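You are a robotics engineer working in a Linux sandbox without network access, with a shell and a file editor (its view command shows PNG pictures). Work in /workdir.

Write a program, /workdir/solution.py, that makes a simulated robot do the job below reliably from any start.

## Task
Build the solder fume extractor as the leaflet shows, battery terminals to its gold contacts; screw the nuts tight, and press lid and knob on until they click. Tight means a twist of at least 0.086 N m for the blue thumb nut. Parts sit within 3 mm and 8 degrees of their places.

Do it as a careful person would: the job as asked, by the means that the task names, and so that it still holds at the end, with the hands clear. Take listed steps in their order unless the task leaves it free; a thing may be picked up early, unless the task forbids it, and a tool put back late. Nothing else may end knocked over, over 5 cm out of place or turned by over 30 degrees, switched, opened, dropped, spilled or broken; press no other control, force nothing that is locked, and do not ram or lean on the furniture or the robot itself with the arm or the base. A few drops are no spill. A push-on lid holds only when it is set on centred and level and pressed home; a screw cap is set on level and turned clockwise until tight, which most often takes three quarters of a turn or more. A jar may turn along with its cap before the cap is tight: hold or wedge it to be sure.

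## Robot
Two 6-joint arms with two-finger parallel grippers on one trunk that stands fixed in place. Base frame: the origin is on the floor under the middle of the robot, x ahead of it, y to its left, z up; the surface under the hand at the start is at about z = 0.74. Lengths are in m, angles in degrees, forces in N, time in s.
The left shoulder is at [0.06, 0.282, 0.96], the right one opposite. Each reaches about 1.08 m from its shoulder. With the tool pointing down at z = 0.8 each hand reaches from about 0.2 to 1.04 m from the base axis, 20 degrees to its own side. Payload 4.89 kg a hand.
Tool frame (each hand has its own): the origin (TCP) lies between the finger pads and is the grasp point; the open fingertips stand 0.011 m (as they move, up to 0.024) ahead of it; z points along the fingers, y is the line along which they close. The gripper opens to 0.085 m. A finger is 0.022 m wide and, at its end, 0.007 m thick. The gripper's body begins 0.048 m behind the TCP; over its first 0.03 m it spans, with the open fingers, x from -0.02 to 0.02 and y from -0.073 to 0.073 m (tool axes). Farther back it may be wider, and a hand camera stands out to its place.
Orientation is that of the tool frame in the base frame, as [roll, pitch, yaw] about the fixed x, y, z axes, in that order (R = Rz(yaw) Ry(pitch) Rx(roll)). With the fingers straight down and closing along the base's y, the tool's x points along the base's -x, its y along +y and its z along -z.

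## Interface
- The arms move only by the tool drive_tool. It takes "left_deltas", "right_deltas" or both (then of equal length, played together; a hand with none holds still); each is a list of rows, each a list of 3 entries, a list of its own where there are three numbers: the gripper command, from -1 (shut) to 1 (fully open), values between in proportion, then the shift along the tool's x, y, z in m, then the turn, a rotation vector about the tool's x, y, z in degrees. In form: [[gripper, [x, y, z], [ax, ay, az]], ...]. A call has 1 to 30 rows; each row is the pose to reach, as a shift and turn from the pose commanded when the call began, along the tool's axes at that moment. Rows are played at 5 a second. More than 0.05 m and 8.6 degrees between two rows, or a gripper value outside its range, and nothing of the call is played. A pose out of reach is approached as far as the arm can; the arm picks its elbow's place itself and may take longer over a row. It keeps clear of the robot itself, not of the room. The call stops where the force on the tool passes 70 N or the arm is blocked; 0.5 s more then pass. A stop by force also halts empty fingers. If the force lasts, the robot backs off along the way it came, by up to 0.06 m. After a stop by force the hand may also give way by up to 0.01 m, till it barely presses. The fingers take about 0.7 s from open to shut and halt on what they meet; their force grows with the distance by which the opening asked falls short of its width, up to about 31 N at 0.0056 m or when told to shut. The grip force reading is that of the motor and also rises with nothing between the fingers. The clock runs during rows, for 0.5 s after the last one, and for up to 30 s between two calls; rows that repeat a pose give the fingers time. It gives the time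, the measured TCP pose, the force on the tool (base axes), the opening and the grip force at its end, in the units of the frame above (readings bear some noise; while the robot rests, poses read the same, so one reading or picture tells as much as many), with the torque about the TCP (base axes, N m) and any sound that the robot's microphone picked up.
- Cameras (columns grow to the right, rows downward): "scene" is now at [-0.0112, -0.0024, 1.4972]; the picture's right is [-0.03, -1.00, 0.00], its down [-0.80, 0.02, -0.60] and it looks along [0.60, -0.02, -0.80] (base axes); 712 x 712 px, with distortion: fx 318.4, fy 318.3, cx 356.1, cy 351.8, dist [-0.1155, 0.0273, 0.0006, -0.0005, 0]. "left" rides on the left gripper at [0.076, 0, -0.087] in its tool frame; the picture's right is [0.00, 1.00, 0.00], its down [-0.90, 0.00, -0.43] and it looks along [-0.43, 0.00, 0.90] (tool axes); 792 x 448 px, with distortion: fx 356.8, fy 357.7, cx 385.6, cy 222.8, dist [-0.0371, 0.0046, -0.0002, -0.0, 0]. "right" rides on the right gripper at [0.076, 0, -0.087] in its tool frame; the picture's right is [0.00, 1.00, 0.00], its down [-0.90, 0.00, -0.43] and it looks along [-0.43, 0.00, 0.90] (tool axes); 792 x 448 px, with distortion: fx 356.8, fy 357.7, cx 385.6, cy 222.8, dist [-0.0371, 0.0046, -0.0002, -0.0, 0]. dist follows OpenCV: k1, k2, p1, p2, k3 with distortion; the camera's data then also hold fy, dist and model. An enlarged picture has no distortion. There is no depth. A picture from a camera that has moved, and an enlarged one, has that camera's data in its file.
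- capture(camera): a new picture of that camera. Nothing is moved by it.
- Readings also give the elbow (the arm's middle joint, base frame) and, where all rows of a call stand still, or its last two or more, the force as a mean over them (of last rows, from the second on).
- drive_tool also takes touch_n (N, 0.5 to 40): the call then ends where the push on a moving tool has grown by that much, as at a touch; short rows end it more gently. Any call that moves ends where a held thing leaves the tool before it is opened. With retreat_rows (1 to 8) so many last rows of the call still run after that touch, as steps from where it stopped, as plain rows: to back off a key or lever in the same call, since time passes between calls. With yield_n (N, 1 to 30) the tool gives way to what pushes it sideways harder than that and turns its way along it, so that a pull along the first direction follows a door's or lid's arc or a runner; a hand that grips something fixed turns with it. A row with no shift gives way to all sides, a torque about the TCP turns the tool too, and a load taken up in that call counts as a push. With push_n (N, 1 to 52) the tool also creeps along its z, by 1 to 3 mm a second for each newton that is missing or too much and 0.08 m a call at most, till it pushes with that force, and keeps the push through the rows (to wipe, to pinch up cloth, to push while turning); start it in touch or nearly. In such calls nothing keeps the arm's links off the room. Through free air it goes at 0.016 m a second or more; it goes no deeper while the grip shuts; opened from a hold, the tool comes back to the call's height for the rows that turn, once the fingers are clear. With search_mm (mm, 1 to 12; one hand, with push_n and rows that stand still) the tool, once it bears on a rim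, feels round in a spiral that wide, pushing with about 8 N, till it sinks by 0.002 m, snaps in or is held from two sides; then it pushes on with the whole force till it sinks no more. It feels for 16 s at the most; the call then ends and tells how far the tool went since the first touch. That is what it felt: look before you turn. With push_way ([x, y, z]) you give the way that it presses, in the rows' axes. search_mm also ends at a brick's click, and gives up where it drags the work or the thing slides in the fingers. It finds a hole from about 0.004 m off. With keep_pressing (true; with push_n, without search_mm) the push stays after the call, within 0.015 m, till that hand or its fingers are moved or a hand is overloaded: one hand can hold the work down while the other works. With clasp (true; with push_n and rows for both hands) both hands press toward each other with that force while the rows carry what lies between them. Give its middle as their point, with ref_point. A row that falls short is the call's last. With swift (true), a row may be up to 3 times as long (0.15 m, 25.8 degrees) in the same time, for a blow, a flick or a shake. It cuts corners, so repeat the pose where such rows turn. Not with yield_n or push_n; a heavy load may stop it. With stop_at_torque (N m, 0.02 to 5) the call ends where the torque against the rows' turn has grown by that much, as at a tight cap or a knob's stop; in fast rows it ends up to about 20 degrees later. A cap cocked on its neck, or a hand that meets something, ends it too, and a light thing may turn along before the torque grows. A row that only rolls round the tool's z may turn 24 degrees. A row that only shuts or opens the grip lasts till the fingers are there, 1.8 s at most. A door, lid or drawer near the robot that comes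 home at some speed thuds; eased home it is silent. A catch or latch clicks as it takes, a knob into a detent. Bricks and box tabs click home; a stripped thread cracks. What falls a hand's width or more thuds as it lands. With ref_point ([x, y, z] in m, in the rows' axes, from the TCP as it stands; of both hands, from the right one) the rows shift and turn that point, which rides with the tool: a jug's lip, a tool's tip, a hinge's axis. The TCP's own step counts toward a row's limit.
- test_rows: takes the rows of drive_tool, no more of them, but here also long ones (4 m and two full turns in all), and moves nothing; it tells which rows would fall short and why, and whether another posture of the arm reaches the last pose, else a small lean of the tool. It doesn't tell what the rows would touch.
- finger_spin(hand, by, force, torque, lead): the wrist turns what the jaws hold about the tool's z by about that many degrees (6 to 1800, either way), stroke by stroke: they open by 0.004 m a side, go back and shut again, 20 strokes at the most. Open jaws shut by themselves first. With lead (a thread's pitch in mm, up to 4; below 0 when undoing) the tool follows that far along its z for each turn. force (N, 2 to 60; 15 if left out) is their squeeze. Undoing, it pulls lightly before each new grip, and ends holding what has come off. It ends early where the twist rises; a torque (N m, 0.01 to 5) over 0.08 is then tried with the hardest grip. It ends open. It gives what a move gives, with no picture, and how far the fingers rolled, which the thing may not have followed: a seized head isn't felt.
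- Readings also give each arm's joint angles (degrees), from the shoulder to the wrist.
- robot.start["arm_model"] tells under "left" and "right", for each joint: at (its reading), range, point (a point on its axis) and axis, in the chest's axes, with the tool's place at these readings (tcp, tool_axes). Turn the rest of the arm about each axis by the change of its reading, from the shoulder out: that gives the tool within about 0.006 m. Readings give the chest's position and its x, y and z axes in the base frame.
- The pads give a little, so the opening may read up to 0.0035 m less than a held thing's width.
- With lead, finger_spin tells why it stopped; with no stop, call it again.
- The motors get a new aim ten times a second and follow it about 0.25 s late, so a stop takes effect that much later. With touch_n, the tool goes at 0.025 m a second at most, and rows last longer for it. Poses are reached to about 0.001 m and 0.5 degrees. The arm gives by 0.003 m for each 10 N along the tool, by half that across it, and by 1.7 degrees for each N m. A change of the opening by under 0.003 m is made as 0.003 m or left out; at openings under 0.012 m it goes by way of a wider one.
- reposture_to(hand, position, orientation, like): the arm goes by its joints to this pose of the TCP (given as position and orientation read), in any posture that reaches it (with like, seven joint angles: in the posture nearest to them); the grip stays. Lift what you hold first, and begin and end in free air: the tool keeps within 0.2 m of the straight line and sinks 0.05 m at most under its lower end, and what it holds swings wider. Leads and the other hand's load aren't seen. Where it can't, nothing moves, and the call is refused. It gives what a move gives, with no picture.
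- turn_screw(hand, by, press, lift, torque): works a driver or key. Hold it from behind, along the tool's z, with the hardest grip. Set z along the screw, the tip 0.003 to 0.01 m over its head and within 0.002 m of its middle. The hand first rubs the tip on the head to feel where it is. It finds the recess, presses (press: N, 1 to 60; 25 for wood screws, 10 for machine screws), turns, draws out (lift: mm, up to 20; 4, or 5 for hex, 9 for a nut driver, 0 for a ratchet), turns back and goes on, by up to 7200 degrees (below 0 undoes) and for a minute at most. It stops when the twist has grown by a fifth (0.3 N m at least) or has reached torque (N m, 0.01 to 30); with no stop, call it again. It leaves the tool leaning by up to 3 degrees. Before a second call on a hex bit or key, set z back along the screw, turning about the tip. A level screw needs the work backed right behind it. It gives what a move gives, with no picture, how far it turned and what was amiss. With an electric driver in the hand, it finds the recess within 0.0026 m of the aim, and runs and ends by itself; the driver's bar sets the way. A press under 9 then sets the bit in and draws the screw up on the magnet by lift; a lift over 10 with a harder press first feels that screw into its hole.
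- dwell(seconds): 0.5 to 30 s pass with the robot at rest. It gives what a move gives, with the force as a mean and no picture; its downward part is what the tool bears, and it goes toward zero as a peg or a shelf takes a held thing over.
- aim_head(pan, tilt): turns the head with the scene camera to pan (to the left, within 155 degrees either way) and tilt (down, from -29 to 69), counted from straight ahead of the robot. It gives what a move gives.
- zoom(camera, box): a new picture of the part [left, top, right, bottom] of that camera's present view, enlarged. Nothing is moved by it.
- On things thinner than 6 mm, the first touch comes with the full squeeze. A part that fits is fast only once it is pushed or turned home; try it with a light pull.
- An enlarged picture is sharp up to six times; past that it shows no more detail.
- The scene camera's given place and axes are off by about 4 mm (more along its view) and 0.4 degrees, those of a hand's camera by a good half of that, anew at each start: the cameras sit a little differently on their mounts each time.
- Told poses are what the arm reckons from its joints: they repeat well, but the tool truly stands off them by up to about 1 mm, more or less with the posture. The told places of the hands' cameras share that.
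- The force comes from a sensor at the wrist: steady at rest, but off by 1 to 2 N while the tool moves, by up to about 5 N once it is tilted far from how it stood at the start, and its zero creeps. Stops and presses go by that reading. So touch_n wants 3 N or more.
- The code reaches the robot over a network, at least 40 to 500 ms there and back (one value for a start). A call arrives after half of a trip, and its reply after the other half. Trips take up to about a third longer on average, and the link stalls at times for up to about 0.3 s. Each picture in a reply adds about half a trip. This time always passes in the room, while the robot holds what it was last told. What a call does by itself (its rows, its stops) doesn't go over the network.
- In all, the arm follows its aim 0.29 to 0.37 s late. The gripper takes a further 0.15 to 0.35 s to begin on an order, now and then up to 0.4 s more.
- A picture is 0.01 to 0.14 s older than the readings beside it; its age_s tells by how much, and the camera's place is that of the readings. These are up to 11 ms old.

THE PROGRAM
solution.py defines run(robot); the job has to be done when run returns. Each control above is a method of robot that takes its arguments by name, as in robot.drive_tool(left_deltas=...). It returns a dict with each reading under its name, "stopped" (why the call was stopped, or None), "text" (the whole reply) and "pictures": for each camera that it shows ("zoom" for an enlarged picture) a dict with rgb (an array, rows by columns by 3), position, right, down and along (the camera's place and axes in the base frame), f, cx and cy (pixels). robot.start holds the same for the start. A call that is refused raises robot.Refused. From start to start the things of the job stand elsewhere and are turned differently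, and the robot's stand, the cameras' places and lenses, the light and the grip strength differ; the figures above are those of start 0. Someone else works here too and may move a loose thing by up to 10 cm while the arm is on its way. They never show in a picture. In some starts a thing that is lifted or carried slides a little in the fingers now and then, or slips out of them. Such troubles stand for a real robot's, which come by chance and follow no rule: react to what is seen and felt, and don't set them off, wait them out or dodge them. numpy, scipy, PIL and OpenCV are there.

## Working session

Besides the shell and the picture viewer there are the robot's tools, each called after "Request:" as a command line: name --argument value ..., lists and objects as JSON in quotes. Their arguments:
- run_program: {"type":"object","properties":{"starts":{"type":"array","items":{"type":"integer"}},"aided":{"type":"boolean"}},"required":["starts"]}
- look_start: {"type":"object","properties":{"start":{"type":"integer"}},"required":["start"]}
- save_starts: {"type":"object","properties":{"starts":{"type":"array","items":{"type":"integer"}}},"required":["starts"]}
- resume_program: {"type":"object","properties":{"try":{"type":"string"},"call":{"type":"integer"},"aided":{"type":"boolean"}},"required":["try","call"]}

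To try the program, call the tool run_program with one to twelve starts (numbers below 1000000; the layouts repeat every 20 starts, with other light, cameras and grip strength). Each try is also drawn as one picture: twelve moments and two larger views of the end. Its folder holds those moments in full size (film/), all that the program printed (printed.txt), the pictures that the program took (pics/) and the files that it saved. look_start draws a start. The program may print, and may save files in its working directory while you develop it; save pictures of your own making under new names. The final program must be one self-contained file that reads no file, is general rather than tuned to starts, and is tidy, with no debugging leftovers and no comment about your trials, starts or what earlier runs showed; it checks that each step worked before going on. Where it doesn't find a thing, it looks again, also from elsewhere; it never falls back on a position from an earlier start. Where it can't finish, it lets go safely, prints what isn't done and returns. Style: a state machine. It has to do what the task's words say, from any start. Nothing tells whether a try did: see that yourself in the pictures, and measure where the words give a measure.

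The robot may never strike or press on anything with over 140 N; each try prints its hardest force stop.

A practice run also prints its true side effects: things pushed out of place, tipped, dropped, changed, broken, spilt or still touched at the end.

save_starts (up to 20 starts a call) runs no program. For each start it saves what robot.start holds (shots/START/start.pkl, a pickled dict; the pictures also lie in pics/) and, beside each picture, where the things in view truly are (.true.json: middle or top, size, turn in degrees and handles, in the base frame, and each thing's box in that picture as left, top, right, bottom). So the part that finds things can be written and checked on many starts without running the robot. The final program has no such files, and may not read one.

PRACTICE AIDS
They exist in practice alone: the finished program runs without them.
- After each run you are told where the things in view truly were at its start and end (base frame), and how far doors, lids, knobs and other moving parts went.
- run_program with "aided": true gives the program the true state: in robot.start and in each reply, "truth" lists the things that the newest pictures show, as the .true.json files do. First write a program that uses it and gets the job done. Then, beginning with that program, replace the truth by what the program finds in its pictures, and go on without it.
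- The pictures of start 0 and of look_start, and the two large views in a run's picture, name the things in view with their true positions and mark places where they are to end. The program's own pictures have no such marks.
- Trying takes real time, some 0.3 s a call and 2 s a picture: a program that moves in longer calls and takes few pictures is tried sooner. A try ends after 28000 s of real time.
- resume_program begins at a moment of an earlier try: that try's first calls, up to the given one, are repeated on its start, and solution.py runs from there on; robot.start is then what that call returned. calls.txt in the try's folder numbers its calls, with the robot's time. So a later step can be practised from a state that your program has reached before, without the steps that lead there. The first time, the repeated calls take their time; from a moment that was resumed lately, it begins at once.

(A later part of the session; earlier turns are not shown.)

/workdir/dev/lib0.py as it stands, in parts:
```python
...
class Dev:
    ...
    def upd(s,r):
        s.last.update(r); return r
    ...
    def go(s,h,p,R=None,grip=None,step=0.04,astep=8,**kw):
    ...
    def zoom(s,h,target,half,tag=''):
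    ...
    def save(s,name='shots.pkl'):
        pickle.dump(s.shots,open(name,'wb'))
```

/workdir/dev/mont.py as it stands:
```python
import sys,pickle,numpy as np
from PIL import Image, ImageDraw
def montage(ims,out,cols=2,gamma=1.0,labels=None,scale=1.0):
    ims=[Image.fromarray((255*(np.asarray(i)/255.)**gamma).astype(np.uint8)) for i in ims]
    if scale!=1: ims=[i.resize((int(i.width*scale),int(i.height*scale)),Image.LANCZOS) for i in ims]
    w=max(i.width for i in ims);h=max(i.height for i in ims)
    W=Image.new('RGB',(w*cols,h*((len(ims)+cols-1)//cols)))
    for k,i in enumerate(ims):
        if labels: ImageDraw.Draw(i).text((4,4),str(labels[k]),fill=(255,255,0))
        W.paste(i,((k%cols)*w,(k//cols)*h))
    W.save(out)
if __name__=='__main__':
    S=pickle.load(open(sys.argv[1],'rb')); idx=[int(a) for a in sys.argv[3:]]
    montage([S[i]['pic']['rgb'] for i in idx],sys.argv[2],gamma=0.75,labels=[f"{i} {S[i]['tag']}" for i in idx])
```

```bash
cd /workdir; head -34 runs/004_start0/printed.txt | cut -c1-70; ls -la --time-style=full-iso runs/004_start*/ | grep -E "printed|solution|film.png"; grep -l leaflet shots/*/pics/*.true.json | head -3;  python3 - <<'EOF'
import json,glob
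for i in range(20):
    for c in ('scene','left','right'):
        t=json.load(open(f'shots/{i}/pics/000_{c}.true.json'))['things']
        l=[x for x in t if 'leaflet' in x['name']]
        if l: print(i,l[0]); break
print({x['name'] for f in glob.glob('shots/*/pics/*.true.json') for x in json.load(open(f))['things']})
EOF
```

```text
mv n=6     t=2.0 [-0.1  0.   0.6] [ 0.1 -0.   0. ] [0.4, 0.3, -0.4] [-
dwell      t=3.0 [-0.1  0.   0.5] [0. 0. 0.] [0.3, 0.2, -0.3] [0.0, 0.
dwell      t=4.1 [-0.1  0.   0.6] [0. 0. 0.] [0.4, 0.5, -0.3] [-0.05, 
mv n=6     t=6.4 [-0.1  0.1  0.1] [-0.05  0.22 -0.  ] [0.9, 0.4, -0.4]
dwell      t=7.5 [-0.1  0.2  0.2] [-0.05  0.22 -0.  ] [0.6, 0.4, -0.2]
dwell      t=8.5 [-0.1  0.2  0.2] [-0.05  0.22 -0.  ] [0.4, 0.3, 0.0] 
mv n=1     t=9.4 [-0.4  0.2  0.2] [-0.05  0.22 -0.  ] [0.4, 0.6, -0.2]
mv n=1     t=10.4 [0.4 0.2 0.3] [-0.05  0.22 -0.  ] [0.1, 0.2, 0.0] [-
mv n=1     t=11.3 [0.1 0.1 0.2] [-0.05  0.22 -0.  ] [0.3, 0.2, -0.3] [
mv n=1     t=12.3 [-0.2  0.1  0.3] [-0.05  0.22 -0.  ] [0.3, 0.3, -0.3
mv n=1     t=13.2 [-0.2  0.4  0.3] [-0.05  0.22 -0.  ] [0.4, 0.5, -0.1
mv n=1     t=14.2 [-0.4 -0.3  0.3] [-0.05  0.22 -0.  ] [0.7, 0.0, 0.1]
mv n=1     t=15.2 [-0.3  0.1  0.3] [-0.05  0.22 -0.  ] [0.6, 0.0, 0.3]
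mv n=1     t=16.1 [-0.3  0.4  0.3] [-0.05  0.22 -0.  ] [0.5, 0.3, 0.1]
mv n=1     t=17.1 [0.  0.1 0.3] [-0.05  0.22 -0.  ] [1.1, -0.2, 0.3] [
mv n=1     t=18.0 [ 0.3 -0.2  0.3] [-0.05  0.22 -0.  ] [0.7, 0.0, -0.1
mv n=1     t=18.9 [ 0.3 -0.5  0.2] [-0.05  0.22 -0.  ] [0.7, 0.1, -0.3
mv n=1     t=19.9 [0.2 0.1 0.1] [-0.05  0.22 -0.  ] [0.7, 0.0, -0.4] [
mv n=2     t=21.1 [0.2 0.1 0.6] [-0.13  0.15  0.  ] [0.6, 0.4, 0.0] [-
dwell      t=22.1 [0.2 0.1 0.5] [-0.05  0.22 -0.  ] [0.7, 0.5, 0.2] [-
mv n=1     t=23.1 [ 0.3  0.1 -0.1] [-0.05  0.22 -0.  ] [0.8, 0.3, 0.8]
mv n=1     t=24.0 [0.4 0.  0.5] [-0.05  0.22 -0.  ] [0.2, 0.7, 0.5] [-
mv n=1     t=24.9 [ 0.2 -0.1  0. ] [-0.05  0.22 -0.  ] [0.3, 0.2, 0.0]
mv n=1     t=25.9 [0.5 0.  0.9] [-0.05  0.22 -0.  ] [0.3, 0.3, 0.7] [-
mv n=1     t=26.9 [ 0.1  0.1 -0.1] [-0.05  0.22 -0.  ] [0.8, 0.7, -0.4
mv n=1     t=27.8 [ 0.2  0.3 -0.2] [-0.05  0.22 -0.  ] [0.3, 0.8, 0.6]
dwell      t=28.8 [ 0.2  0.3 -0.2] [-0.05  0.22 -0.  ] [0.4, 0.7, 1.0]
mv n=11    t=31.8 [ 0.1  0.3 -0.2] [0.13 0.15 0.  ] [0.4, 0.7, 0.3] [-
dwell      t=32.8 [ 0.1  0.4 -0.2] [0.13 0.15 0.  ] [0.2, 0.7, 0.7] [-
dwell      t=33.9 [ 0.1  0.3 -0.3] [0.13 0.15 0.  ] [0.3, 0.6, 0.7] [-
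mv n=1     t=34.8 [ 0.   0.3 -0.3] [ 0.13  0.15 -0.1 ] [0.2, 1.1, 0.6]
mv n=1     t=35.8 [ 0.   0.3 -0.3] [0.13 0.15 0.1 ] [0.0, 0.9, 0.5] [-
mv n=1     t=36.7 [ 0.   0.3 -0.3] [ 0.13  0.15 -0.2 ] [0.2, 1.0, 0.5]
mv n=1     t=37.7 [ 0.1  0.4 -0.2] [0.13 0.15 0.  ] [-0.3, 1.1, 0.6] [
-rw-r--r-- 1 agent agent 1005835 1970-01-01 00:00:00.000000000 +0000 film.png
-rw-r--r-- 1 agent agent    5514 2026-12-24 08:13:38.759651500 +0000 printed.txt
-rw-r--r-- 1 agent agent    3553 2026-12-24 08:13:12.696535914 +0000 solution.py
-rw-r--r-- 1 agent agent 1053815 1970-01-01 00:00:00.000000000 +0000 film.png
-rw-r--r-- 1 agent agent    5527 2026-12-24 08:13:41.315160881 +0000 printed.txt
-rw-r--r-- 1 agent agent    3553 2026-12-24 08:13:12.925685660 +0000 solution.py
shots/1/pics/000_left.true.json
shots/1/pics/000_right.true.json
shots/1/pics/000_scene.true.json
1 {'name': 'fume extractor leaflet', 'centre': [0.87, 0.045, 0.873], 'size': [0.42, 0.193, 0.265], 'yaw': -86.0, 'tilt': 0, 'foot_top_z': [0.74, 1.005], 'box': [301, 160, 470, 281]}
3 {'name': 'fume extractor leaflet', 'centre': [0.876, -0.036, 0.873], 'size': [0.42, 0.193, 0.265], 'yaw': -88.0, 'tilt': 0, 'foot_top_z': [0.74, 1.005], 'box': [260, 248, 426, 372]}
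4 {'name': 'fume extractor leaflet', 'centre': [0.866, 0.011, 0.873], 'size': [0.42, 0.193, 0.265], 'yaw': -91.0, 'tilt': 0, 'foot_top_z': [0.74, 1.005], 'box': [285, 233, 425, 330]}
5 {'name': 'fume extractor leaflet', 'centre': [0.863, -0.064, 0.873], 'size': [0.42, 0.193, 0.265], 'yaw': -86.0, 'tilt': 0, 'foot_top_z': [0.74, 1.005], 'box': [265, 213, 419, 331]}
6 {'name': 'fume extractor leaflet', 'centre': [0.854, -0.006, 0.873], 'size': [0.42, 0.193, 0.265], 'yaw': -87.0, 'tilt': 0, 'foot_top_z': [0.74, 1.005], 'box': [227, 262, 380, 380]}
7 {'name': 'fume extractor leaflet', 'centre': [0.895, -0.166, 0.873], 'size': [0.42, 0.193, 0.265], 'yaw': -96.0, 'tilt': 0, 'foot_top_z': [0.74, 1.005], 'box': [279, 185, 440, 301]}
8 {'name': 'fume extractor leaflet', 'centre': [0.843, -0.088, 0.873], 'size': [0.42, 0.193, 0.265], 'yaw': -94.0, 'tilt': 0, 'foot_top_z': [0.74, 1.005], 'box': [277, 202, 452, 325]}
9 {'name': 'fume extractor leaflet', 'centre': [0.883, -0.038, 0.873], 'size': [0.42, 0.193, 0.265], 'yaw': -88.0, 'tilt': 0, 'foot_top_z': [0.74, 1.005], 'box': [300, 215, 455, 327]}
11 {'name': 'fume extractor leaflet', 'centre': [0.903, 0.012, 0.873], 'size': [0.42, 0.193, 0.265], 'yaw': -87.0, 'tilt': 0, 'foot_top_z': [0.74, 1.005], 'box': [212, 199, 369, 319]}
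13 {'name': 'fume extractor leaflet', 'centre': [0.925, -0.038, 0.873], 'size': [0.42, 0.193, 0.265], 'yaw': -89.0, 'tilt': 0, 'foot_top_z': [0.74, 1.005], 'box': [295, 227, 421, 318]}
15 {'name': 'fume extractor leaflet', 'centre': [0.853, -0.005, 0.873], 'size': [0.42, 0.193, 0.265], 'yaw': -91.0, 'tilt': 0, 'foot_top_z': [0.74, 1.005], 'box': [273, 300, 403, 395]}
16 {'name': 'fume extractor leaflet', 'centre': [0.833, -0.06, 0.873], 'size': [0.42, 0.193, 0.265], 'yaw': -90.0, 'tilt': 0, 'foot_top_z': [0.74, 1.005], 'box': [297, 217, 452, 326]}
17 {'name': 'fume extractor leaflet', 'centre': [0.883, 0.019, 0.873], 'size': [0.42, 0.193, 0.265], 'yaw': -90.0, 'tilt': 0, 'foot_top_z': [0.74, 1.005], 'box': [284, 204, 424, 302]}
19 {'name': 'fume extractor leaflet', 'centre': [0.876, -0.038, 0.873], 'size': [0.42, 0.193, 0.265], 'yaw': -89.0, 'tilt': 0, 'foot_top_z': [0.74, 1.005], 'box': [221, 275, 370, 391]}
{'extractor fan', 'battery lid', 'fan duct', 'carbon filter', 'blue thumb nut', 'fume extractor leaflet', 'orange workshop t-shirt', 'nine volt battery', 'finger guard', 'extractor base', 'dust filter', 'filter parts tray', 'speed knob', 'fan parts tray', 'yellow plug'}
```

```bash
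cd /workdir; cat > dev/tri.py <<'EOF'
import pickle,numpy as np
S=pickle.load(open('runs/003_start0/shots.pkl','rb'))
def ray(i,u,v):
    p=S[i]['pic']; d=p['right']*(u-p['cx'])/p['f']+p['down']*(v-p['cy'])/p['f']+p['along']; return p['position'],d/np.linalg.norm(d)
def tri(obs):
    A=np.zeros((3,3));b=np.zeros(3)
    for o in obs:
        p,d=ray(*o); M=np.eye(3)-np.outer(d,d); A+=M;b+=M@p
    return np.linalg.solve(A,b)
def at(o,z):
    p,d=ray(*o); return p+d*(z-p[2])/d[2]
c,s=np.cos(np.radians(-37)),np.sin(np.radians(-37))
def loc(P): 
    q=P-[0.57,-0.04,0.74]; return np.round(1000*np.array([c*q[0]+s*q[1],-s*q[0]+c*q[1],q[2]]),1)
for name,o,z in [('stud',(4,1042-792,123),.834),('stud',(4,1330-792,123),.834),('stud',(4,1057-792,393),.834),('stud',(4,1314-792,394),.834),
   ('edge l',(5,165,660-447),.758),('edge r',(5,621,660-447),.758),('edge end',(5,394,860-447),.758),
   ('bay o',(5,254,562-447),.765),('bay o',(5,534,562-447),.765),('bay o',(5,261,708-447),.765),('bay o',(5,528,708-447),.765),
   ('bay i',(5,265,569-447),.765),('bay i',(5,518,696-447),.765),('shaft',(5,394,825-447),.772),('hex',(5,366,800-447),.760),('hex',(5,423,798-447),.760),
   ('ring',(4,1083-792,198),.762),('ring',(4,1289-792,198),.762),('ring',(4,1186-792,301),.762),('ringi',(4,1090-792,198),.762),('foot',(4,1293-792,87),.758),
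   ('slot',(4,1182-792,107),.758),('slot',(4,1191-792,283),.758),('slot',(4,1107-792,152),.758),('slot',(4,1118-792,241),.758),('slot',(4,1131-792,124),.758),('slot',(4,1156-792,111),.758),
   ('txt',(5,289,757-447),.758),('txt',(5,310,827-447),.758)]:
    print(name,loc(at(o,z)))
print('tri stud',loc(tri([(4,1042-792,123),(7,599,1078-894)])))
print('tri shaft',loc(tri([(5,394,825-447),(8,1031-792,1133-894)])))
print('tri bay',loc(tri([(5,261,708-447),(8,1153-792,990-894)])))
print('tri txt',loc(tri([(5,289,757-447),(8,1081-792,1005-894)])))
EOF
python3 dev/tri.py
```

```text
stud [-66.1 -25.4  94. ]
stud [-65.9  25.1  94. ]
stud [-15.9 -25.5  94. ]
stud [-15.6  24.7  94. ]
edge l [ 42.9 -48.4  18. ]
edge r [43.  46.2 18. ]
edge end [92.2 -1.1 18. ]
bay o [ 18.3 -28.2  25. ]
bay o [18.4 26.7 25. ]
bay o [ 50.5 -28.2  25. ]
bay o [50.6 26.6 25. ]
bay i [ 19.8 -26.1  25. ]
bay i [47.8 24.5 25. ]
shaft [74.3 -0.9 32. ]
hex [75.5 -7.  20. ]
hex [75.   5.3 20. ]
ring [-40.7 -25.9  22. ]
ring [-40.5  24.8  22. ]
ring [-14.7  -0.6  22. ]
ringi [-40.7 -24.2  22. ]
foot [-65.9  25.2  18. ]
slot [-61.4  -1.5  18. ]
slot [-18.4   0.6  18. ]
slot [-51.  -19.9  18. ]
slot [-29.2 -17.9  18. ]
slot [-57.5 -13.9  18. ]
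slot [-60.5  -7.8  18. ]
txt [ 66.  -23.5  18. ]
txt [ 83.6 -19.5  18. ]
tri stud [-66.2 -25.3  95. ]
tri shaft [71.5 -0.7 36.9]
tri bay [ 46.6 -27.5  32.2]
tri txt [ 62.3 -22.9  24.6]
```

```bash
cd /workdir; mkdir -p dev/src; cat > dev/src/a_geom.py <<'EOF'
"""Builds the solder fume extractor, step by step as its leaflet shows.

Every part is known by a small model of its edges. The head camera finds the
parts, the hand cameras measure them before each grasp and again in the
fingers, and the wrist's force sensor tells when they are seated.
"""
import cv2
import numpy as np
from scipy.ndimage import map_coordinates
from scipy.spatial.transform import Rotation

MM = 0.001
UP = np.array([0.0, 0.0, 1.0])


# ------------------------------------------------------------------ poses

def pose(position=(0, 0, 0), axes=None):
    out = np.eye(4)
    out[:3, 3] = position
    if axes is not None:
        out[:3, :3] = axes
    return out


def turn(vector):
    """The axes after a turn by a rotation vector in degrees."""
    return Rotation.from_rotvec(vector, degrees=True).as_matrix()


def turn_of(axes):
    return Rotation.from_matrix(axes).as_rotvec(degrees=True)


def level(position, yaw=0.0):
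    return pose(position, turn([0, 0, yaw]))


def downward(position, yaw):
    """The tool pointing down; at yaw 0 its camera is on the robot's side."""
    return pose(position, turn([0, 0, yaw]) @ np.diag([-1.0, 1.0, -1.0]))


def shifted(frame, by):
    return pose(frame[:3, 3] + by, frame[:3, :3])


def apply(frame, points):
    return np.asarray(points, float) @ frame[:3, :3].T + frame[:3, 3]


def inverse(frame):
    return pose(-frame[:3, :3].T @ frame[:3, 3], frame[:3, :3].T)


def yaw_of(frame):
    """The heading of a level part or of a tool that points down."""
    return np.degrees(np.arctan2(-frame[0, 1], frame[1, 1]))


def tilt_of(frame):
    return np.degrees(np.arccos(min(1.0, abs(frame[2, 2]))))


def wrap(angle, period=360.0):
    return (angle + period / 2) % period - period / 2


def gap(a, b):
    """The level distance between two poses."""
    return float(np.linalg.norm(a[:2, 3] - b[:2, 3]))


def unit(vectors):
    return vectors / (np.linalg.norm(vectors, axis=-1, keepdims=True) + 1e-12)


# ----------------------------------------------------------------- shapes

def outline(half_x, half_y, radius, spacing):
    """Points round a rectangle with rounded corners, and their outward normals."""
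    points, normals = [], []
    for quarter in range(4):
        a, b = (half_x, half_y) if quarter % 2 == 0 else (half_y, half_x)
        rotate = turn([0, 0, 90 * quarter])[:2, :2]
        count = int(2 * (b - radius) / spacing + 0.73)
        for s in (np.arange(count) + 0.5) / max(count, 1):
            points.append(rotate @ [a, (2 * s - 1) * (b - radius)])
            normals.append(rotate[:, 0])
        count = max(2, int(1.57 * radius / spacing + 0.73)) if radius > 1.1 else 0
        for s in (np.arange(count) + 0.5) / max(count, 1):
            normal = np.array([np.cos(s * np.pi / 2), np.sin(s * np.pi / 2)])
            points.append(rotate @ ([a - radius, b - radius] + radius * normal))
            normals.append(rotate @ normal)
    return np.array(points), np.array(normals)


class Shape:
    """A thing's edges and solid cores. Sizes are given in mm and kept in m."""

    def __init__(self, spacing=2.0):
        self.spacing = spacing
        self.rims = np.zeros((0, 14))
        self.posts = []
        self.cores = []

    def body(self, half_x, half_y, radius, profile, at=(0, 0), foot=True, bevels=False):
        """A profile of (inset, height) pairs, from the foot up, swept round an outline."""
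        steps = unit(np.diff(np.array(profile, float), axis=0))
        faces = np.vstack([[1, 0], steps, [1, 0]])
        for k, (inset, height) in enumerate(profile):
            if k == 0 and not foot:
                continue
            before, after = faces[k], faces[k + 1]
            hollow = before[0] * after[1] - before[1] * after[0] > 0.01
            crease = bevels or before @ after < 0.5
            self._rim(half_x - inset, half_y - inset, max(radius - inset, 0), height, at,
                      before, after, crease, hollow)
        for (inset, low), (next_inset, high) in zip(profile, profile[1:]):
            if inset == next_inset and high - low > 2.5:
                self.posts.append(MM * np.array(
                    [*at, half_x - inset, half_y - inset, max(radius - inset, 0), low, high]))
        return self

    def round(self, radius, profile, **options):
        return self.body(radius, radius, radius, profile, **options)

    def mark(self, half_x, half_y, radius, height, at=(0, 0)):
        """The border of a hole or label in a level face."""
        self._rim(half_x, half_y, radius, height, at, [1, 0], [1, 0], True, False)
        return self

    def disc(self, radius, height, at=(0, 0)):
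        return self.mark(radius, radius, radius, height, at)

    def core(self, half_x, half_y, radius, low, high, at=(0, 0)):
        """A solid that hides what lies behind it."""
        self.cores.append(MM * np.array([*at, half_x, half_y, radius, low, high]))
        return self

    def _rim(self, half_x, half_y, radius, height, at, before, after, crease, hollow):
        points, normals = outline(half_x, half_y, radius, self.spacing)
        ones = np.ones((len(points), 1))
        rim = [(points + at) * MM, height * MM * ones, normals[:, ::-1] * [-1, 1], 0 * ones,
               normals * before[1], before[0] * ones, normals * after[1], after[0] * ones,
               crease * ones, hollow * ones]
        self.rims = np.vstack([self.rims, np.hstack(rim)])

    def edges(self, eye):
        """Points and tangents of the edges that face an eye, all in the shape's frame."""
        sight = unit(eye - self.rims[:, :3])
        first = (self.rims[:, 6:9] * sight).sum(1) > 0.02
        second = (self.rims[:, 9:12] * sight).sum(1) > 0.02
        crease, hollow = self.rims[:, 12] > 0, self.rims[:, 13] > 0
        shown = (first & second & crease) | ((first != second) & ~hollow)
        points, tangents = [self.rims[shown, :3]], [self.rims[shown, 3:6]]
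        for x, y, half_x, half_y, radius, low, high in self.posts:
            count = int((high - low) / (self.spacing * MM) + 0.73)
            heights = low + (high - low) * (np.arange(count) + 0.5) / count
            corners = np.array([[x + i * (half_x - radius), y + j * (half_y - radius)]
                                for i in (-1, 1) for j in (-1, 1)])
            away = corners - eye[:2]
            distance = np.linalg.norm(away, axis=1)
            if distance.min() < radius + MM:
                continue
            ahead = np.arctan2(y - eye[1], x - eye[0])
            for side in (-1, 1):
                bearing = np.arctan2(away[:, 1], away[:, 0]) + side * np.arcsin(radius / distance)
                k = np.argmax(side * wrap(bearing - ahead, 2 * np.pi))
                spot = corners[k] + side * radius * np.array([-np.sin(bearing[k]), np.cos(bearing[k])])
                points.append(np.column_stack([np.tile(spot, (count, 1)), heights]))
                tangents.append(np.tile(UP, (count, 1)))
        return np.vstack(points), np.vstack(tangents)

    def hides(self, points, eye, margin):
        """Which of the points lie behind a core, grown by the margin, as seen from the eye."""
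        hidden = np.zeros(len(points), bool)
        rays = eye - points
        rise = np.where(np.abs(rays[:, 2]) < 1e-6, 1e-6, rays[:, 2])
        for x, y, half_x, half_y, radius, low, high in self.cores:
            ends = (np.array([[low - margin], [high + margin]]) - points[:, 2]) / rise
            enter, leave = np.clip(ends.min(0), 0, 1), np.clip(ends.max(0), 0, 1)
            share = enter[:, None] + (leave - enter)[:, None] * np.linspace(0, 1, 24)
            over = np.abs(points[:, None, :2] + share[..., None] * rays[:, None, :2] - [x, y])
            over -= [half_x - radius, half_y - radius]
            distance = np.linalg.norm(np.maximum(over, 0), axis=2) + np.minimum(over.max(2), 0)
            hidden |= (leave > enter) & (distance.min(1) < radius + margin)
        return hidden


EOF
cat > dev/src/b_view.py <<'EOF'
# ----------------------------------------------------------------- vision

class View:
    """An enlarged picture, the camera's pose, and the things that may be in the way."""

    def __init__(self, picture, mount_error=None, blockers=()):
        axes = np.column_stack([picture["right"], picture["down"], picture["along"]])
        self.told = pose(picture["position"], Rotation.from_matrix(axes).as_matrix())
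        self.camera = self.told if mount_error is None else self.told @ mount_error
        self.focal = float(picture["f"])
        self.centre = np.array([picture["cx"], picture["cy"]], float)
        self.rgb = np.asarray(picture["rgb"])[..., :3]
        self.size = np.array(self.rgb.shape[1::-1])
        self.tones = np.log(cv2.GaussianBlur(self.rgb.astype(np.float32), (0, 0), 1.0) + 25)
        self.blockers = list(blockers)
        self._fields = {}

    def project(self, points):
        local = apply(inverse(self.camera), points)
        return self.focal * local[..., :2] / np.maximum(local[..., 2:], 0.01) + self.centre

    def scale(self, point):
        """Pixels per metre at a point."""
        return self.focal / max(apply(inverse(self.camera), point)[2], 0.01)

    def inside(self, pixels, border=0):
        return ((pixels >= border) & (pixels <= self.size - 1 - border)).all(-1)

    def pick(self, image, pixels):
        spot = np.clip(np.rint(pixels), 0, self.size - 1).astype(np.int32)
        return image[spot[..., 1], spot[..., 0]]

    def blocked(self, points):
        hidden = np.zeros(len(points), bool)
        for shape, place in self.blockers:
            back = inverse(place)
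            hidden |= shape.hides(apply(back, points), apply(back, self.camera[:3, 3]), 0.8 * MM)
        return hidden

    def edges(self, shape, place):
        """The points of a shape's edges that show here, their tangents and their indices."""
        eye = apply(inverse(place), self.camera[:3, 3])
        local, tangents = shape.edges(eye)
        points = apply(place, local)
        shown = self.inside(self.project(points), 3) & ~shape.hides(local, eye, -0.4 * MM)
        shown &= ~self.blocked(points)
        return points[shown], tangents[shown] @ place[:3, :3].T, np.flatnonzero(shown)

    def normals(self, points, tangents):
        along = unit(self.project(points + MM * tangents) - self.project(points))
        return along[..., ::-1] * [-1, 1]

    def field(self, blur):
        """Edge strength and direction (as a doubled angle), spread over so many pixels."""
        blur = round(max(blur, 0.5) * 2) / 2
        if blur not in self._fields:
            across = cv2.Sobel(self.tones, cv2.CV_32F, 1, 0) / 8
            down = cv2.Sobel(self.tones, cv2.CV_32F, 0, 1) / 8
            power = (across ** 2 + down ** 2).sum(2) + 0.03 ** 2
            doubled = np.dstack([(across ** 2 - down ** 2).sum(2), 2 * (across * down).sum(2)])
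            spread = cv2.GaussianBlur(doubled / power[..., None], (0, 0), blur)
            self._fields[blur] = spread * np.hypot(1.0, blur / 1.8)
        return self._fields[blur]

    def offsets(self, pixels, normals, reach):
        """How far along each normal the best edge lies, in pixels, and how strong it is."""
        steps = np.arange(-np.ceil(reach) - 2, np.ceil(reach) + 2.1, 0.5)
        beside = normals[:, ::-1] * [-1, 1]
        spots = (pixels[:, None, None] + steps[:, None, None] * normals[:, None, None]
                 + np.array([-2.0, 0.0, 2.0])[:, None] * beside[:, None, None])
        profile = np.stack([map_coordinates(self.tones[..., c], [spots[..., 1], spots[..., 0]],
                                            order=1, mode="nearest").mean(2) for c in range(3)], -1)
        slope = np.linalg.norm(profile[:, 3:] - profile[:, :-3], axis=2) / 1.5
        places = (steps[3:] + steps[:-3]) / 2
        peak = (slope[:, 1:-1] >= slope[:, :-2]) & (slope[:, 1:-1] >= slope[:, 2:])
        merit = peak * np.sqrt(slope[:, 1:-1]) * np.exp(-(places[1:-1] / reach) ** 2)
        rows, best = np.arange(len(pixels)), merit.argmax(1) + 1
        left, top, right = slope[rows, best - 1], slope[rows, best], slope[rows, best + 1]
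        fine = np.clip(0.5 * (left - right) / np.minimum(left - 2 * top + right, -1e-9), -1, 1)
        return places[best] + 0.5 * fine, top * (merit.max(1) > 0)


def edge_equations(view, shape, place, reach):
    """Linear equations that draw a shape's edges on to those of a picture.

    Gives the derivatives by the shape's pose and by the camera's, the misses
    in metres, their weights, and the share of the edges that already fit.
    """
    points, tangents, _ = view.edges(shape, place)
    if len(points) < 8:
        return np.zeros((0, 6)), np.zeros((0, 6)), np.zeros(0), np.zeros(0), 0.0
    normals = view.normals(points, tangents)
    scale = view.scale(points.mean(0))
    reach = max(reach * scale, 2.0)
    misses, strength = view.offsets(view.project(points), normals, reach)
    local = apply(inverse(view.camera), points)
    slope = np.column_stack([normals, -(normals * local[:, :2]).sum(1) / local[:, 2]])
    slope *= view.focal / local[:, 2:] / scale
    world = slope @ view.camera[:3, :3].T
    by_shape = np.hstack([world, np.cross(points - place[:3, 3], world)])
    by_camera = -np.hstack([slope, np.cross(local, slope)])
    weights = strength ** 2 / (strength ** 2 + 0.03 ** 2) / (1 + (misses / (0.4 * reach)) ** 2) ** 2
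    fitting = (strength > 0.012) & (np.abs(misses) < max(0.35 * MM * scale, 1.2))
    return by_shape, by_camera, misses / scale, weights, float(fitting.mean())


def nudged(frame, step):
    """A pose after a small shift and turn (radians) in base axes."""
    return pose(frame[:3, 3] + step[:3], turn(np.degrees(step[3:])) @ frame[:3, :3])


def refine(views, shape, place, freedom, reach=1.5 * MM):
    """Fits a pose to the edges in the views; gives it and the share of edges that fit.

    freedom holds how far the pose may well be off: x, y, z in mm and turns in degrees.
    """
    spread = np.array([*np.multiply(freedom[:3], MM), *np.radians(freedom[3:])]) + 1e-9
    moved, share = np.zeros(6), 0.0
    for fraction in (1, 1, 0.7, 0.5, 0.35, 0.35, 0.3):
        normal, target, shares = np.diag(spread ** -2.0), -moved / spread ** 2, []
        for view in views:
            rows, _, misses, weights, fitting = edge_equations(
                view, shape, place, max(reach * fraction, 0.45 * MM))
            weights = weights * 60 / max(len(weights), 60) / (0.15 * MM) ** 2
            normal += rows.T @ (rows * weights[:, None])
            target += rows.T @ (misses * weights)
            shares.append(fitting)
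        step = np.linalg.solve(normal, target)
        place, moved, share = nudged(place, step), moved + step, float(np.mean(shares))
    return place, share


def edge_scores(view, points, tangents, shifts, tolerance):
    """How well the edge points lie on edges of the picture after each of the shifts."""
    field = view.field(tolerance * view.scale(points.mean(0) + shifts.mean(0)))
    normals = view.normals(points + shifts.mean(0), tangents)
    doubled = np.column_stack([normals[:, 0] ** 2 - normals[:, 1] ** 2, 2 * normals.prod(1)])
    scores = []
    for block in np.array_split(shifts, len(shifts) // 2000 + 1):
        pixels = view.project(block[:, None] + points)
        scores.append(((view.pick(field, pixels) * doubled).sum(2) * view.inside(pixels)).mean(1))
    return np.concatenate(scores)


def grid(step, *reaches):
    """Shifts along x, y and z, a step apart, out to the reaches."""
    axes = [np.arange(-int(r / step), int(r / step) + 1) * step for r in reaches]
    return np.stack(np.meshgrid(*axes, indexing="ij"), -1).reshape(-1, 3)


def sweep(view, shape, place, shifts, turns, tolerance):
    """The best of a pose's shifted and turned copies. Turns are rotation vectors."""
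    best = (-np.inf, place)
    for vector in turns:
        turned = pose(place[:3, 3], turn(vector) @ place[:3, :3])
        points, tangents, _ = view.edges(shape, turned)
        if len(points) < 8:
            continue
        few = slice(None, None, len(points) // 150 + 1)
        scores = edge_scores(view, points[few], tangents[few], shifts, tolerance)
        if scores.max() > best[0]:
            best = (scores.max(), shifted(turned, shifts[scores.argmax()]))
    return best[1]


EOF
cat > dev/measure.py <<'EOF'
import sys,pickle
exec(open('/workdir/dev/src/a_geom.py').read()); exec(open('/workdir/dev/src/b_view.py').read())
sys.path.insert(0,'/workdir/dev')
from mont import montage
def draw(view,shape,place,img=None,col=(255,0,0)):
    img=(255*(view.rgb/255.)**0.75).astype(np.uint8) if img is None else img
    pts,_,_=view.edges(shape,place)
    for u,v in view.project(pts): cv2.circle(img,(int(u*16),int(v*16)),14,col,-1,cv2.LINE_AA,4)
    return img
def bundle(items,mount=None,free_mount=True,iters=14,reach0=2.0,mount_prior=(3,3,3,.3,.3,.3),verbose=True):
    """items: dict(make,dims,free,views,place,zfree)"""
    mount=np.eye(4) if mount is None else mount
    for it in range(iters):
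        reach=max(0.45,reach0*0.8**it)*MM
        offs=[];n=6
        for I in items: offs.append(n); n+=6+len(I['free'])
        H=np.zeros((n,n));g=np.zeros(n)
        sp=np.array([*np.multiply(mount_prior[:3],MM),*np.radians(mount_prior[3:])]) if free_mount else np.full(6,1e-9)
        H[:6,:6]+=np.diag(sp**-2)
        if free_mount: g[:6]-=np.r_[mount[:3,3],np.radians(turn_of(mount[:3,:3]))]/sp**2
        for I,o in zip(items,offs):
            sh=I['make'](**I['dims']); k=len(I['free'])
            H[o:o+6,o:o+6]+=np.diag(np.array([0.1,0.1,I.get('zs',1e-9),1e-9,1e-9,I.get('ys',1)])**-2.)
            H[o+6:o+6+k,o+6:o+6+k]+=np.eye(k)/0.3**2
            I['sh']=[]
            for v in I['views']:
                v.camera=v.told@mount
                A,B,m,w,s=edge_equations(v,sh,I['place'],reach); I['sh'].append(round(s,2))
                if not len(m): continue
                pts,tan,idx=v.edges(sh,I['place']); eye=apply(inverse(I['place']),v.camera[:3,3])
                J=np.zeros((len(m),n)); J[:,:6]=B; J[:,o:o+6]=A
                base=sh.edges(eye)[0]
                for j,name in enumerate(I['free']):
                    d=dict(I['dims']); d[name]+=1e-5
                    p2=I['make'](**d).edges(eye)[0]
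                    if len(p2)!=len(base): continue
                    dp=((p2-base)[idx]/1e-5)@I['place'][:3,:3].T
                    J[:,o+6+j]=(A[:,:3]*dp).sum(1)
                w=w/(0.2*MM)**2
                H+=J.T@(J*w[:,None]); g+=J.T@(m*w)
        x=np.linalg.solve(H,g)
        mount=mount@pose(x[:3],turn(np.degrees(x[3:6])))
        for I,o in zip(items,offs):
            I['place']=nudged(I['place'],x[o:o+6])
            for j,name in enumerate(I['free']): I['dims'][name]+=x[o+6+j]
    if verbose:
        print('mount',np.round(mount[:3,3]*1000,2),np.round(turn_of(mount[:3,:3]),3))
        for I in items: print(I['make'].__name__,np.round(I['place'][:3,3]*1000,2),round(yaw_of(I['place']),2),{k:round(float(v),2) for k,v in I['dims'].items()},I['sh'])
    return mount
EOF
cat > dev/m1.py <<'EOF'
exec(open('/workdir/dev/measure.py').read())
S=pickle.load(open('runs/003_start0/shots.pkl','rb'))
def base(hx,hy,r,top,sx,sp,sr,tip,ro,ri,rh,bx,bhx,bhy,bw,bh,kx,kr,kh,bev,thr):
    s=Shape(2.0)
    s.body(hx,hy,r,[(0,0),(0,top-bev),(bev,top)],foot=False).core(hx,hy,r,0,top-bev)
    s.round(ro,[(0,top),(0,rh),(ro-ri,rh),(ro-ri,top)],at=(sx,0))
    s.body(bhx,bhy,0,[(0,top),(0,bh),(bw,bh),(bw,top)],at=(bx,0))
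    for sg in (-1,1):
        s.core(bw/2,bhy,0,top,bh,at=(bx+sg*(bhx-bw/2),0)).core(bhx,bw/2,0,top,bh,at=(bx,sg*(bhy-bw/2)))
    for i in (-1,1):
        for j in (-1,1):
            s.round(sr,[(0,thr),(0,tip-1),(0.8,tip)],at=(sx+i*sp,j*sp),foot=False).core(sr,sr,sr,top,tip-1,at=(sx+i*sp,j*sp))
    s.round(kr,[(0,top+3),(0,kh-1),(0.8,kh)],at=(kx,0),foot=False).core(kr,kr,kr,top,kh-1,at=(kx,0))
    return s
dims=dict(hx=88,hy=46,r=10,top=23,sx=-41,sp=25,sr=2,tip=94,ro=25.2,ri=23.6,rh=26,bx=32,bhx=15.6,bhy=27,bw=2,bh=31,kx=71.5,kr=3,kh=37,bev=0.5,thr=82)
V=[View(S[i]['pic']) for i in range(15)]
I=dict(make=base,dims=dims,free=[k for k in dims if k not in('bev','thr','tip')],views=V,place=level([0.57,-0.04,0.74],-37))
m=bundle([I],iters=20)
sh=base(**dims)
montage([draw(V[i],sh,I['place']) for i in (4,5,7,8,10,11)],'dev/v/a.png')
pickle.dump(m,open('dev/mount0L.pkl','wb'))
EOF
time python3 dev/m1.py
```

```text
mount [-2.07 -0.74  1.95] [-0.077  0.584 -0.741]
base [570.5  -41.04 740.  ] -36.26 {'hx': 87.27, 'hy': 45.38, 'r': 9.34, 'top': 23.16, 'sx': -41.87, 'sp': 24.97, 'sr': 2.1, 'tip': 94.0, 'ro': 24.18, 'ri': 24.15, 'rh': 23.89, 'bx': 30.04, 'bhx': 15.8, 'bhy': 26.87, 'bw': 2.26, 'bh': 30.55, 'kx': 69.98, 'kr': 2.86, 'kh': 36.7, 'bev': 0.5, 'thr': 82.0} [0.88, 0.79, 0.95, 0.91, 0.85, 0.92, 0.82, 0.85, 0.9, 0.91, 0.83, 0.87, 0.92, 0.88, 0.89]
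real	0m53.632s
user	0m52.912s
sys	0m0.273s
```

View /workdir/dev/v/a.png

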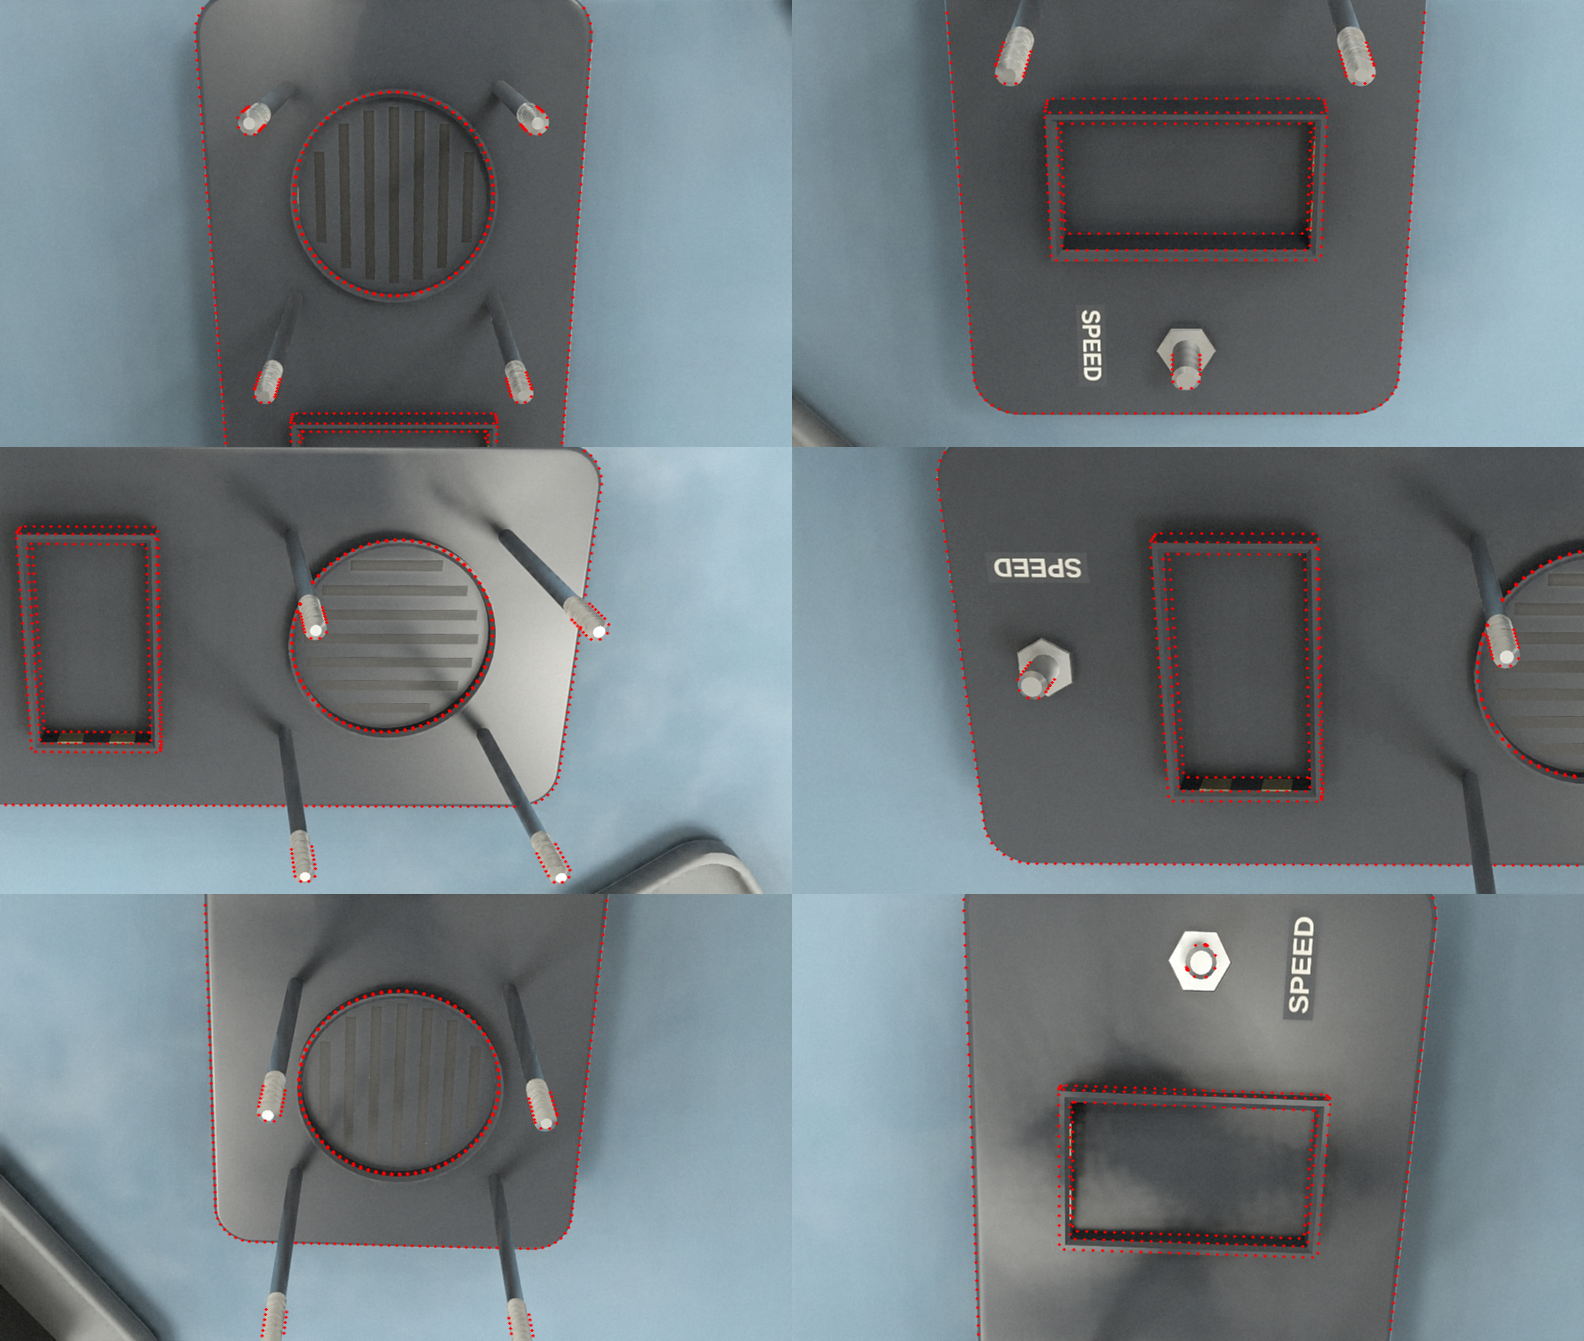

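```bash
cd /workdir; cat dev/lib0.py > solution.py; cat >> solution.py <<'EOF'
def run(robot):
    D=Dev(robot)
    T={t['name']:t for t in robot.start['truth']}
    b=np.array(T['extractor base']['centre']); y=T['extractor base']['yaw']
    c,s=np.cos(np.radians(y)),np.sin(np.radians(y))
    ex=np.array([c,s,0]);ey=np.array([-s,c,0])
    def shots(h):
        D.zoom(h,b-ex*0.04,0.055,'base_studs')
        D.zoom(h,b+ex*0.045-[0,0,0.02],0.045,'base_bay')
    for h in ('left','right'):
        if h=='right': D.go('right',[0.55,-0.25,1.0],down(0))
        else: D.go('right',[0.5,-0.36,1.05],down(0))
        for yaw,dist,ang,tilt,sh in ((0,0.27,20,0,0.09),(0,0.27,20,0,-0.09),(80,0.25,30,0,0),(0,0.36,20,0,0),(-80,0.25,15,0,0),(-37,0.30,30,30,0),(53,0.30,30,30,0)):
            r=D.view(h,b+[0,sh,0],yaw,dist,ang,tilt)
            shots(h)
        if h=='left':
            D.view('left',b+[0,0.2,0],0,0.3)
            for n in ('fan duct','extractor fan','finger guard','blue thumb nut'):
                cc=np.array(T[n]['centre'])
                for yaw,ang,tilt in ((20,30,30),(70,25,0)):
                    D.view('left',cc,yaw,0.24 if tilt else 0.19,ang,tilt)
                    D.zoom('left',cc,0.04 if 'nut' not in n else 0.01,n)
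            D.go('left',[0.5,0.36,1.05],down(0))
    for n in ('carbon filter','dust filter','nine volt battery','battery lid','speed knob'):
        cc=np.array(T[n]['centre'])
        for yaw,ang,tilt in ((-20,30,30),(-70,25,0),(-90,30,30)):
            D.view('right',cc,yaw,0.24 if tilt else 0.19,ang,tilt)
            D.zoom('right',cc,0.035 if 'knob' not in n else 0.01,n)
    D.go('right',[0.42,-0.25,0.9],down(0))
    for g in (1,0.6,0.1,-0.5,-1):
        D.go('right',[0.42,-0.25,0.9],down(0),grip=g)
        D.upd(robot.dwell(seconds=0.6))
        D.zoom('right',[0.42,-0.25,0.9],0.035,'fingers')
    D.save()
    h='right'
    rng=np.random.default_rng(0)
    def rel(rows):
        D.upd(robot.drive_tool(right_deltas=[[-1,list(np.array(r)*[-1,1,-1]),[0,0,0]] for r in rows]))
    for mode in range(3):
      for k in range(3):
        tgt=np.array([0.58,-0.05,0.93])+rng.uniform(-.02,.02,3)
        D.go(h,tgt,down(0))
        out=[]
        for i in range(6):
            e=tgt-D.pose(h)[0]; out.append(np.round(-e[:2]*1000,1).tolist())
            if mode==0: rel([e*0.7])
            if mode==1: rel([e+[0.002,0.002,0.002],e,e])
            if mode==2: rel([e+[0,0,0.003],e])
        print(mode,out)
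EOF
```

```text
(no output)
```

Request:
run_program --starts '[0]' --aided true

```text
start 0: the program ran to its end; ended at 209 s after 171 calls; force stops 0; side effects: none; picture: runs/005_start0/film.png
truly, at the start (base frame, m): extractor base middle [0.57, -0.04, 0.787], turned -37.0 degrees; carbon filter middle [0.657, -0.213, 0.752], turned -86.0 degrees; dust filter middle [0.662, -0.295, 0.751], turned -86.0 degrees; fan duct middle [0.547, 0.239, 0.76], turned -90.0 degrees; extractor fan middle [0.547, 0.145, 0.756], turned -90.0 degrees; finger guard middle [0.651, 0.239, 0.75], turned -90.0 degrees; nine volt battery middle [0.55, -0.21, 0.752], turned -86.0 degrees; battery lid middle [0.555, -0.274, 0.754], turned -86.0 degrees; speed knob middle [0.559, -0.336, 0.752], turned -86.0 degrees; blue thumb nut middle [0.622, 0.173, 0.754], turned -90.0 degrees; blue thumb nut middle [0.672, 0.173, 0.754], turned -90.0 degrees; blue thumb nut middle [0.622, 0.123, 0.754], turned -90.0 degrees; blue thumb nut middle [0.672, 0.123, 0.754], turned -90.0 degrees; filter parts tray middle [0.602, -0.269, 0.746], turned -86.0 degrees; fan parts tray middle [0.599, 0.192, 0.746], turned -90.0 degrees; orange workshop t-shirt middle [0.609, -0.539, 0.776], its own corners (two of the hem, then the upper outer ends) [[0.613, -0.458, 0.742], [0.632, -0.534, 0.741], [0.511, -0.555, 0.741], [0.682, -0.478, 0.743]], the middle of its top edge [0.557, -0.629, 0.742], 17% lying open
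truly, at the end (base frame, m): extractor base middle [0.57, -0.04, 0.787], turned -37.0 degrees; carbon filter middle [0.657, -0.213, 0.752], turned -86.0 degrees; dust filter middle [0.662, -0.295, 0.751], turned -86.0 degrees; fan duct middle [0.547, 0.239, 0.76], turned -90.0 degrees; extractor fan middle [0.547, 0.145, 0.756], turned -90.0 degrees; finger guard middle [0.651, 0.239, 0.75], turned -90.0 degrees; nine volt battery middle [0.55, -0.21, 0.752], turned -86.0 degrees; battery lid middle [0.555, -0.274, 0.754], turned -86.0 degrees; speed knob middle [0.559, -0.336, 0.752], turned -86.0 degrees; blue thumb nut middle [0.622, 0.173, 0.754], turned -90.0 degrees; blue thumb nut middle [0.672, 0.173, 0.754], turned -90.0 degrees; blue thumb nut middle [0.622, 0.123, 0.754], turned -90.0 degrees; blue thumb nut middle [0.672, 0.123, 0.754], turned -90.0 degrees; filter parts tray middle [0.602, -0.269, 0.746], turned -86.0 degrees; fume extractor leaflet middle [0.849, 0.035, 0.873], turned -88.0 degrees; fan parts tray middle [0.599, 0.192, 0.746], turned -90.0 degrees
500, 286] (447, 792, 3) 1211.6 401.4 231.2 [ 0.6556 -0.2084  0.8375]
38 carbon filter [293, 198, 477, 302] (447, 792, 3) 1528.5 398.5 106.7 [ 0.6569 -0.2356  0.8794]
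39 dust filter [293, 199, 478, 304] (447, 792, 3) 1517.6 396.5 101.1 [ 0.683  -0.3027  0.8771]
40 dust filter [268, 152, 501, 284] (447, 792, 3) 1204.8 399.6 239.7 [ 0.6609 -0.2912  0.8362]
41 dust filter [292, 199, 477, 304] (447, 792, 3) 1517.6 400.5 101.1 [ 0.6623 -0.3175  0.8777]
42 nine volt battery [293, 199, 479, 304] (447, 792, 3) 1512.1 394.2 101.5 [ 0.5703 -0.2175  0.8775]
43 nine volt battery [268, 152, 500, 284] (447, 792, 3) 1204.8 401.3 239.7 [ 0.5485 -0.2061  0.838 ]
44 nine volt battery [293, 198, 478, 302] (447, 792, 3) 1520.6 396.5 107.4 [ 0.5499 -0.2325  0.8782]
45 battery lid [291, 199, 476, 304] (447, 792, 3) 1516.3 405.0 101.0 [ 0.5758 -0.2814  0.8802]
46 battery lid [270, 153, 502, 284] (447, 792, 3) 1211.6 394.5 238.0 [ 0.5531 -0.2699  0.8397]
47 battery lid [291, 197, 476, 301] (447, 792, 3) 1520.6 405.0 111.4 [ 0.5561 -0.2968  0.8807]
48 speed knob [318, 214, 450, 289] (447, 792, 3) 2128.5 405.6 52.0 [ 0.5797 -0.3434  0.8783]
49 speed knob [319, 182, 452, 257] (447, 792, 3) 2120.3 396.5 242.9 [ 0.5576 -0.3318  0.8371]
50 speed knob [319, 214, 451, 289] (447, 792, 3) 2128.5 399.6 52.0 [ 0.5589 -0.3583  0.8789]
51 fingers [186, 209, 582, 433] (447, 792, 3) 696.8 399.3 27.3 [ 0.4203 -0.2497  0.9005]
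52 fingers [186, 209, 582, 433] (447, 792, 3) 696.8 399.3 27.3 [ 0.4202 -0.2497  0.9005]
53 fingers [188, 212, 587, 437] (447, 792, 3) 691.2 392.1 21.8 [ 0.4197 -0.2507  0.8994]
54 fingers [185, 212, 583, 438] (447, 792, 3) 690.9 399.1 20.9 [ 0.4196 -0.2496  0.8993]
55 fingers [185, 208, 582, 432] (447, 792, 3) 695.2 400.1 29.7 [ 0.4207 -0.2496  0.9004]
0 [[-0.8, 0.5], [0.1, -0.7], [-0.6, -0.1], [-0.4, -0.3], [0.8, -0.2], [-0.4, 0.8]]
0 [[0.2, 0.1], [0.1, 0.2], [0.1, 0.2], [0.1, 0.2], [-0.1, -0.6], [-0.2, 0.4]]
0 [[0.6, -0.7], [-0.2, 0.2], [-0.1, -0.1], [-0.1, -0.1], [-0.2, -0.1], [-0.1, -0.1]]
1 [[-0.3, 0.4], [0.4, -0.0], [-0.3, 0.1], [-0.0, -0.3], [0.7, 0.2], [-0.5, 0.2]]
1 [[-0.3, -0.0], [0.2, 0.3], [-0.1, -0.5], [0.3, -0.1], [-0.2, 0.4], [0.3, -0.4]]
1 [[-0.0, 0.1], [0.1, -0.1], [-0.0, -0.0], [-0.2, -0.4], [0.6, 0.1], [-0.3, -0.1]]
2 [[0.3, -0.2], [0.0, -0.2], [-0.2, 0.4], [0.9, 0.3], [-1.0, -0.2], [0.2, -0.2]]
2 [[-0.3, 0.5], [-0.2, 0.5], [0.8, -0.7], [-0.2, -0.2], [-0.1, -0.2], [-0.1, -0.0]]
2 [[0.1, 0.5], [0.1, 0.5], [-0.1, -0.4], [-0.1, -0.5], [0.1, 0.4], [0.2, 0.4]]
```

```bash
cd /workdir; python3 dev/mont.py runs/005_start0/shots.pkl dev/v/a.png 10 13 14 18 20 44 48 53
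```

```text
(no output)
```

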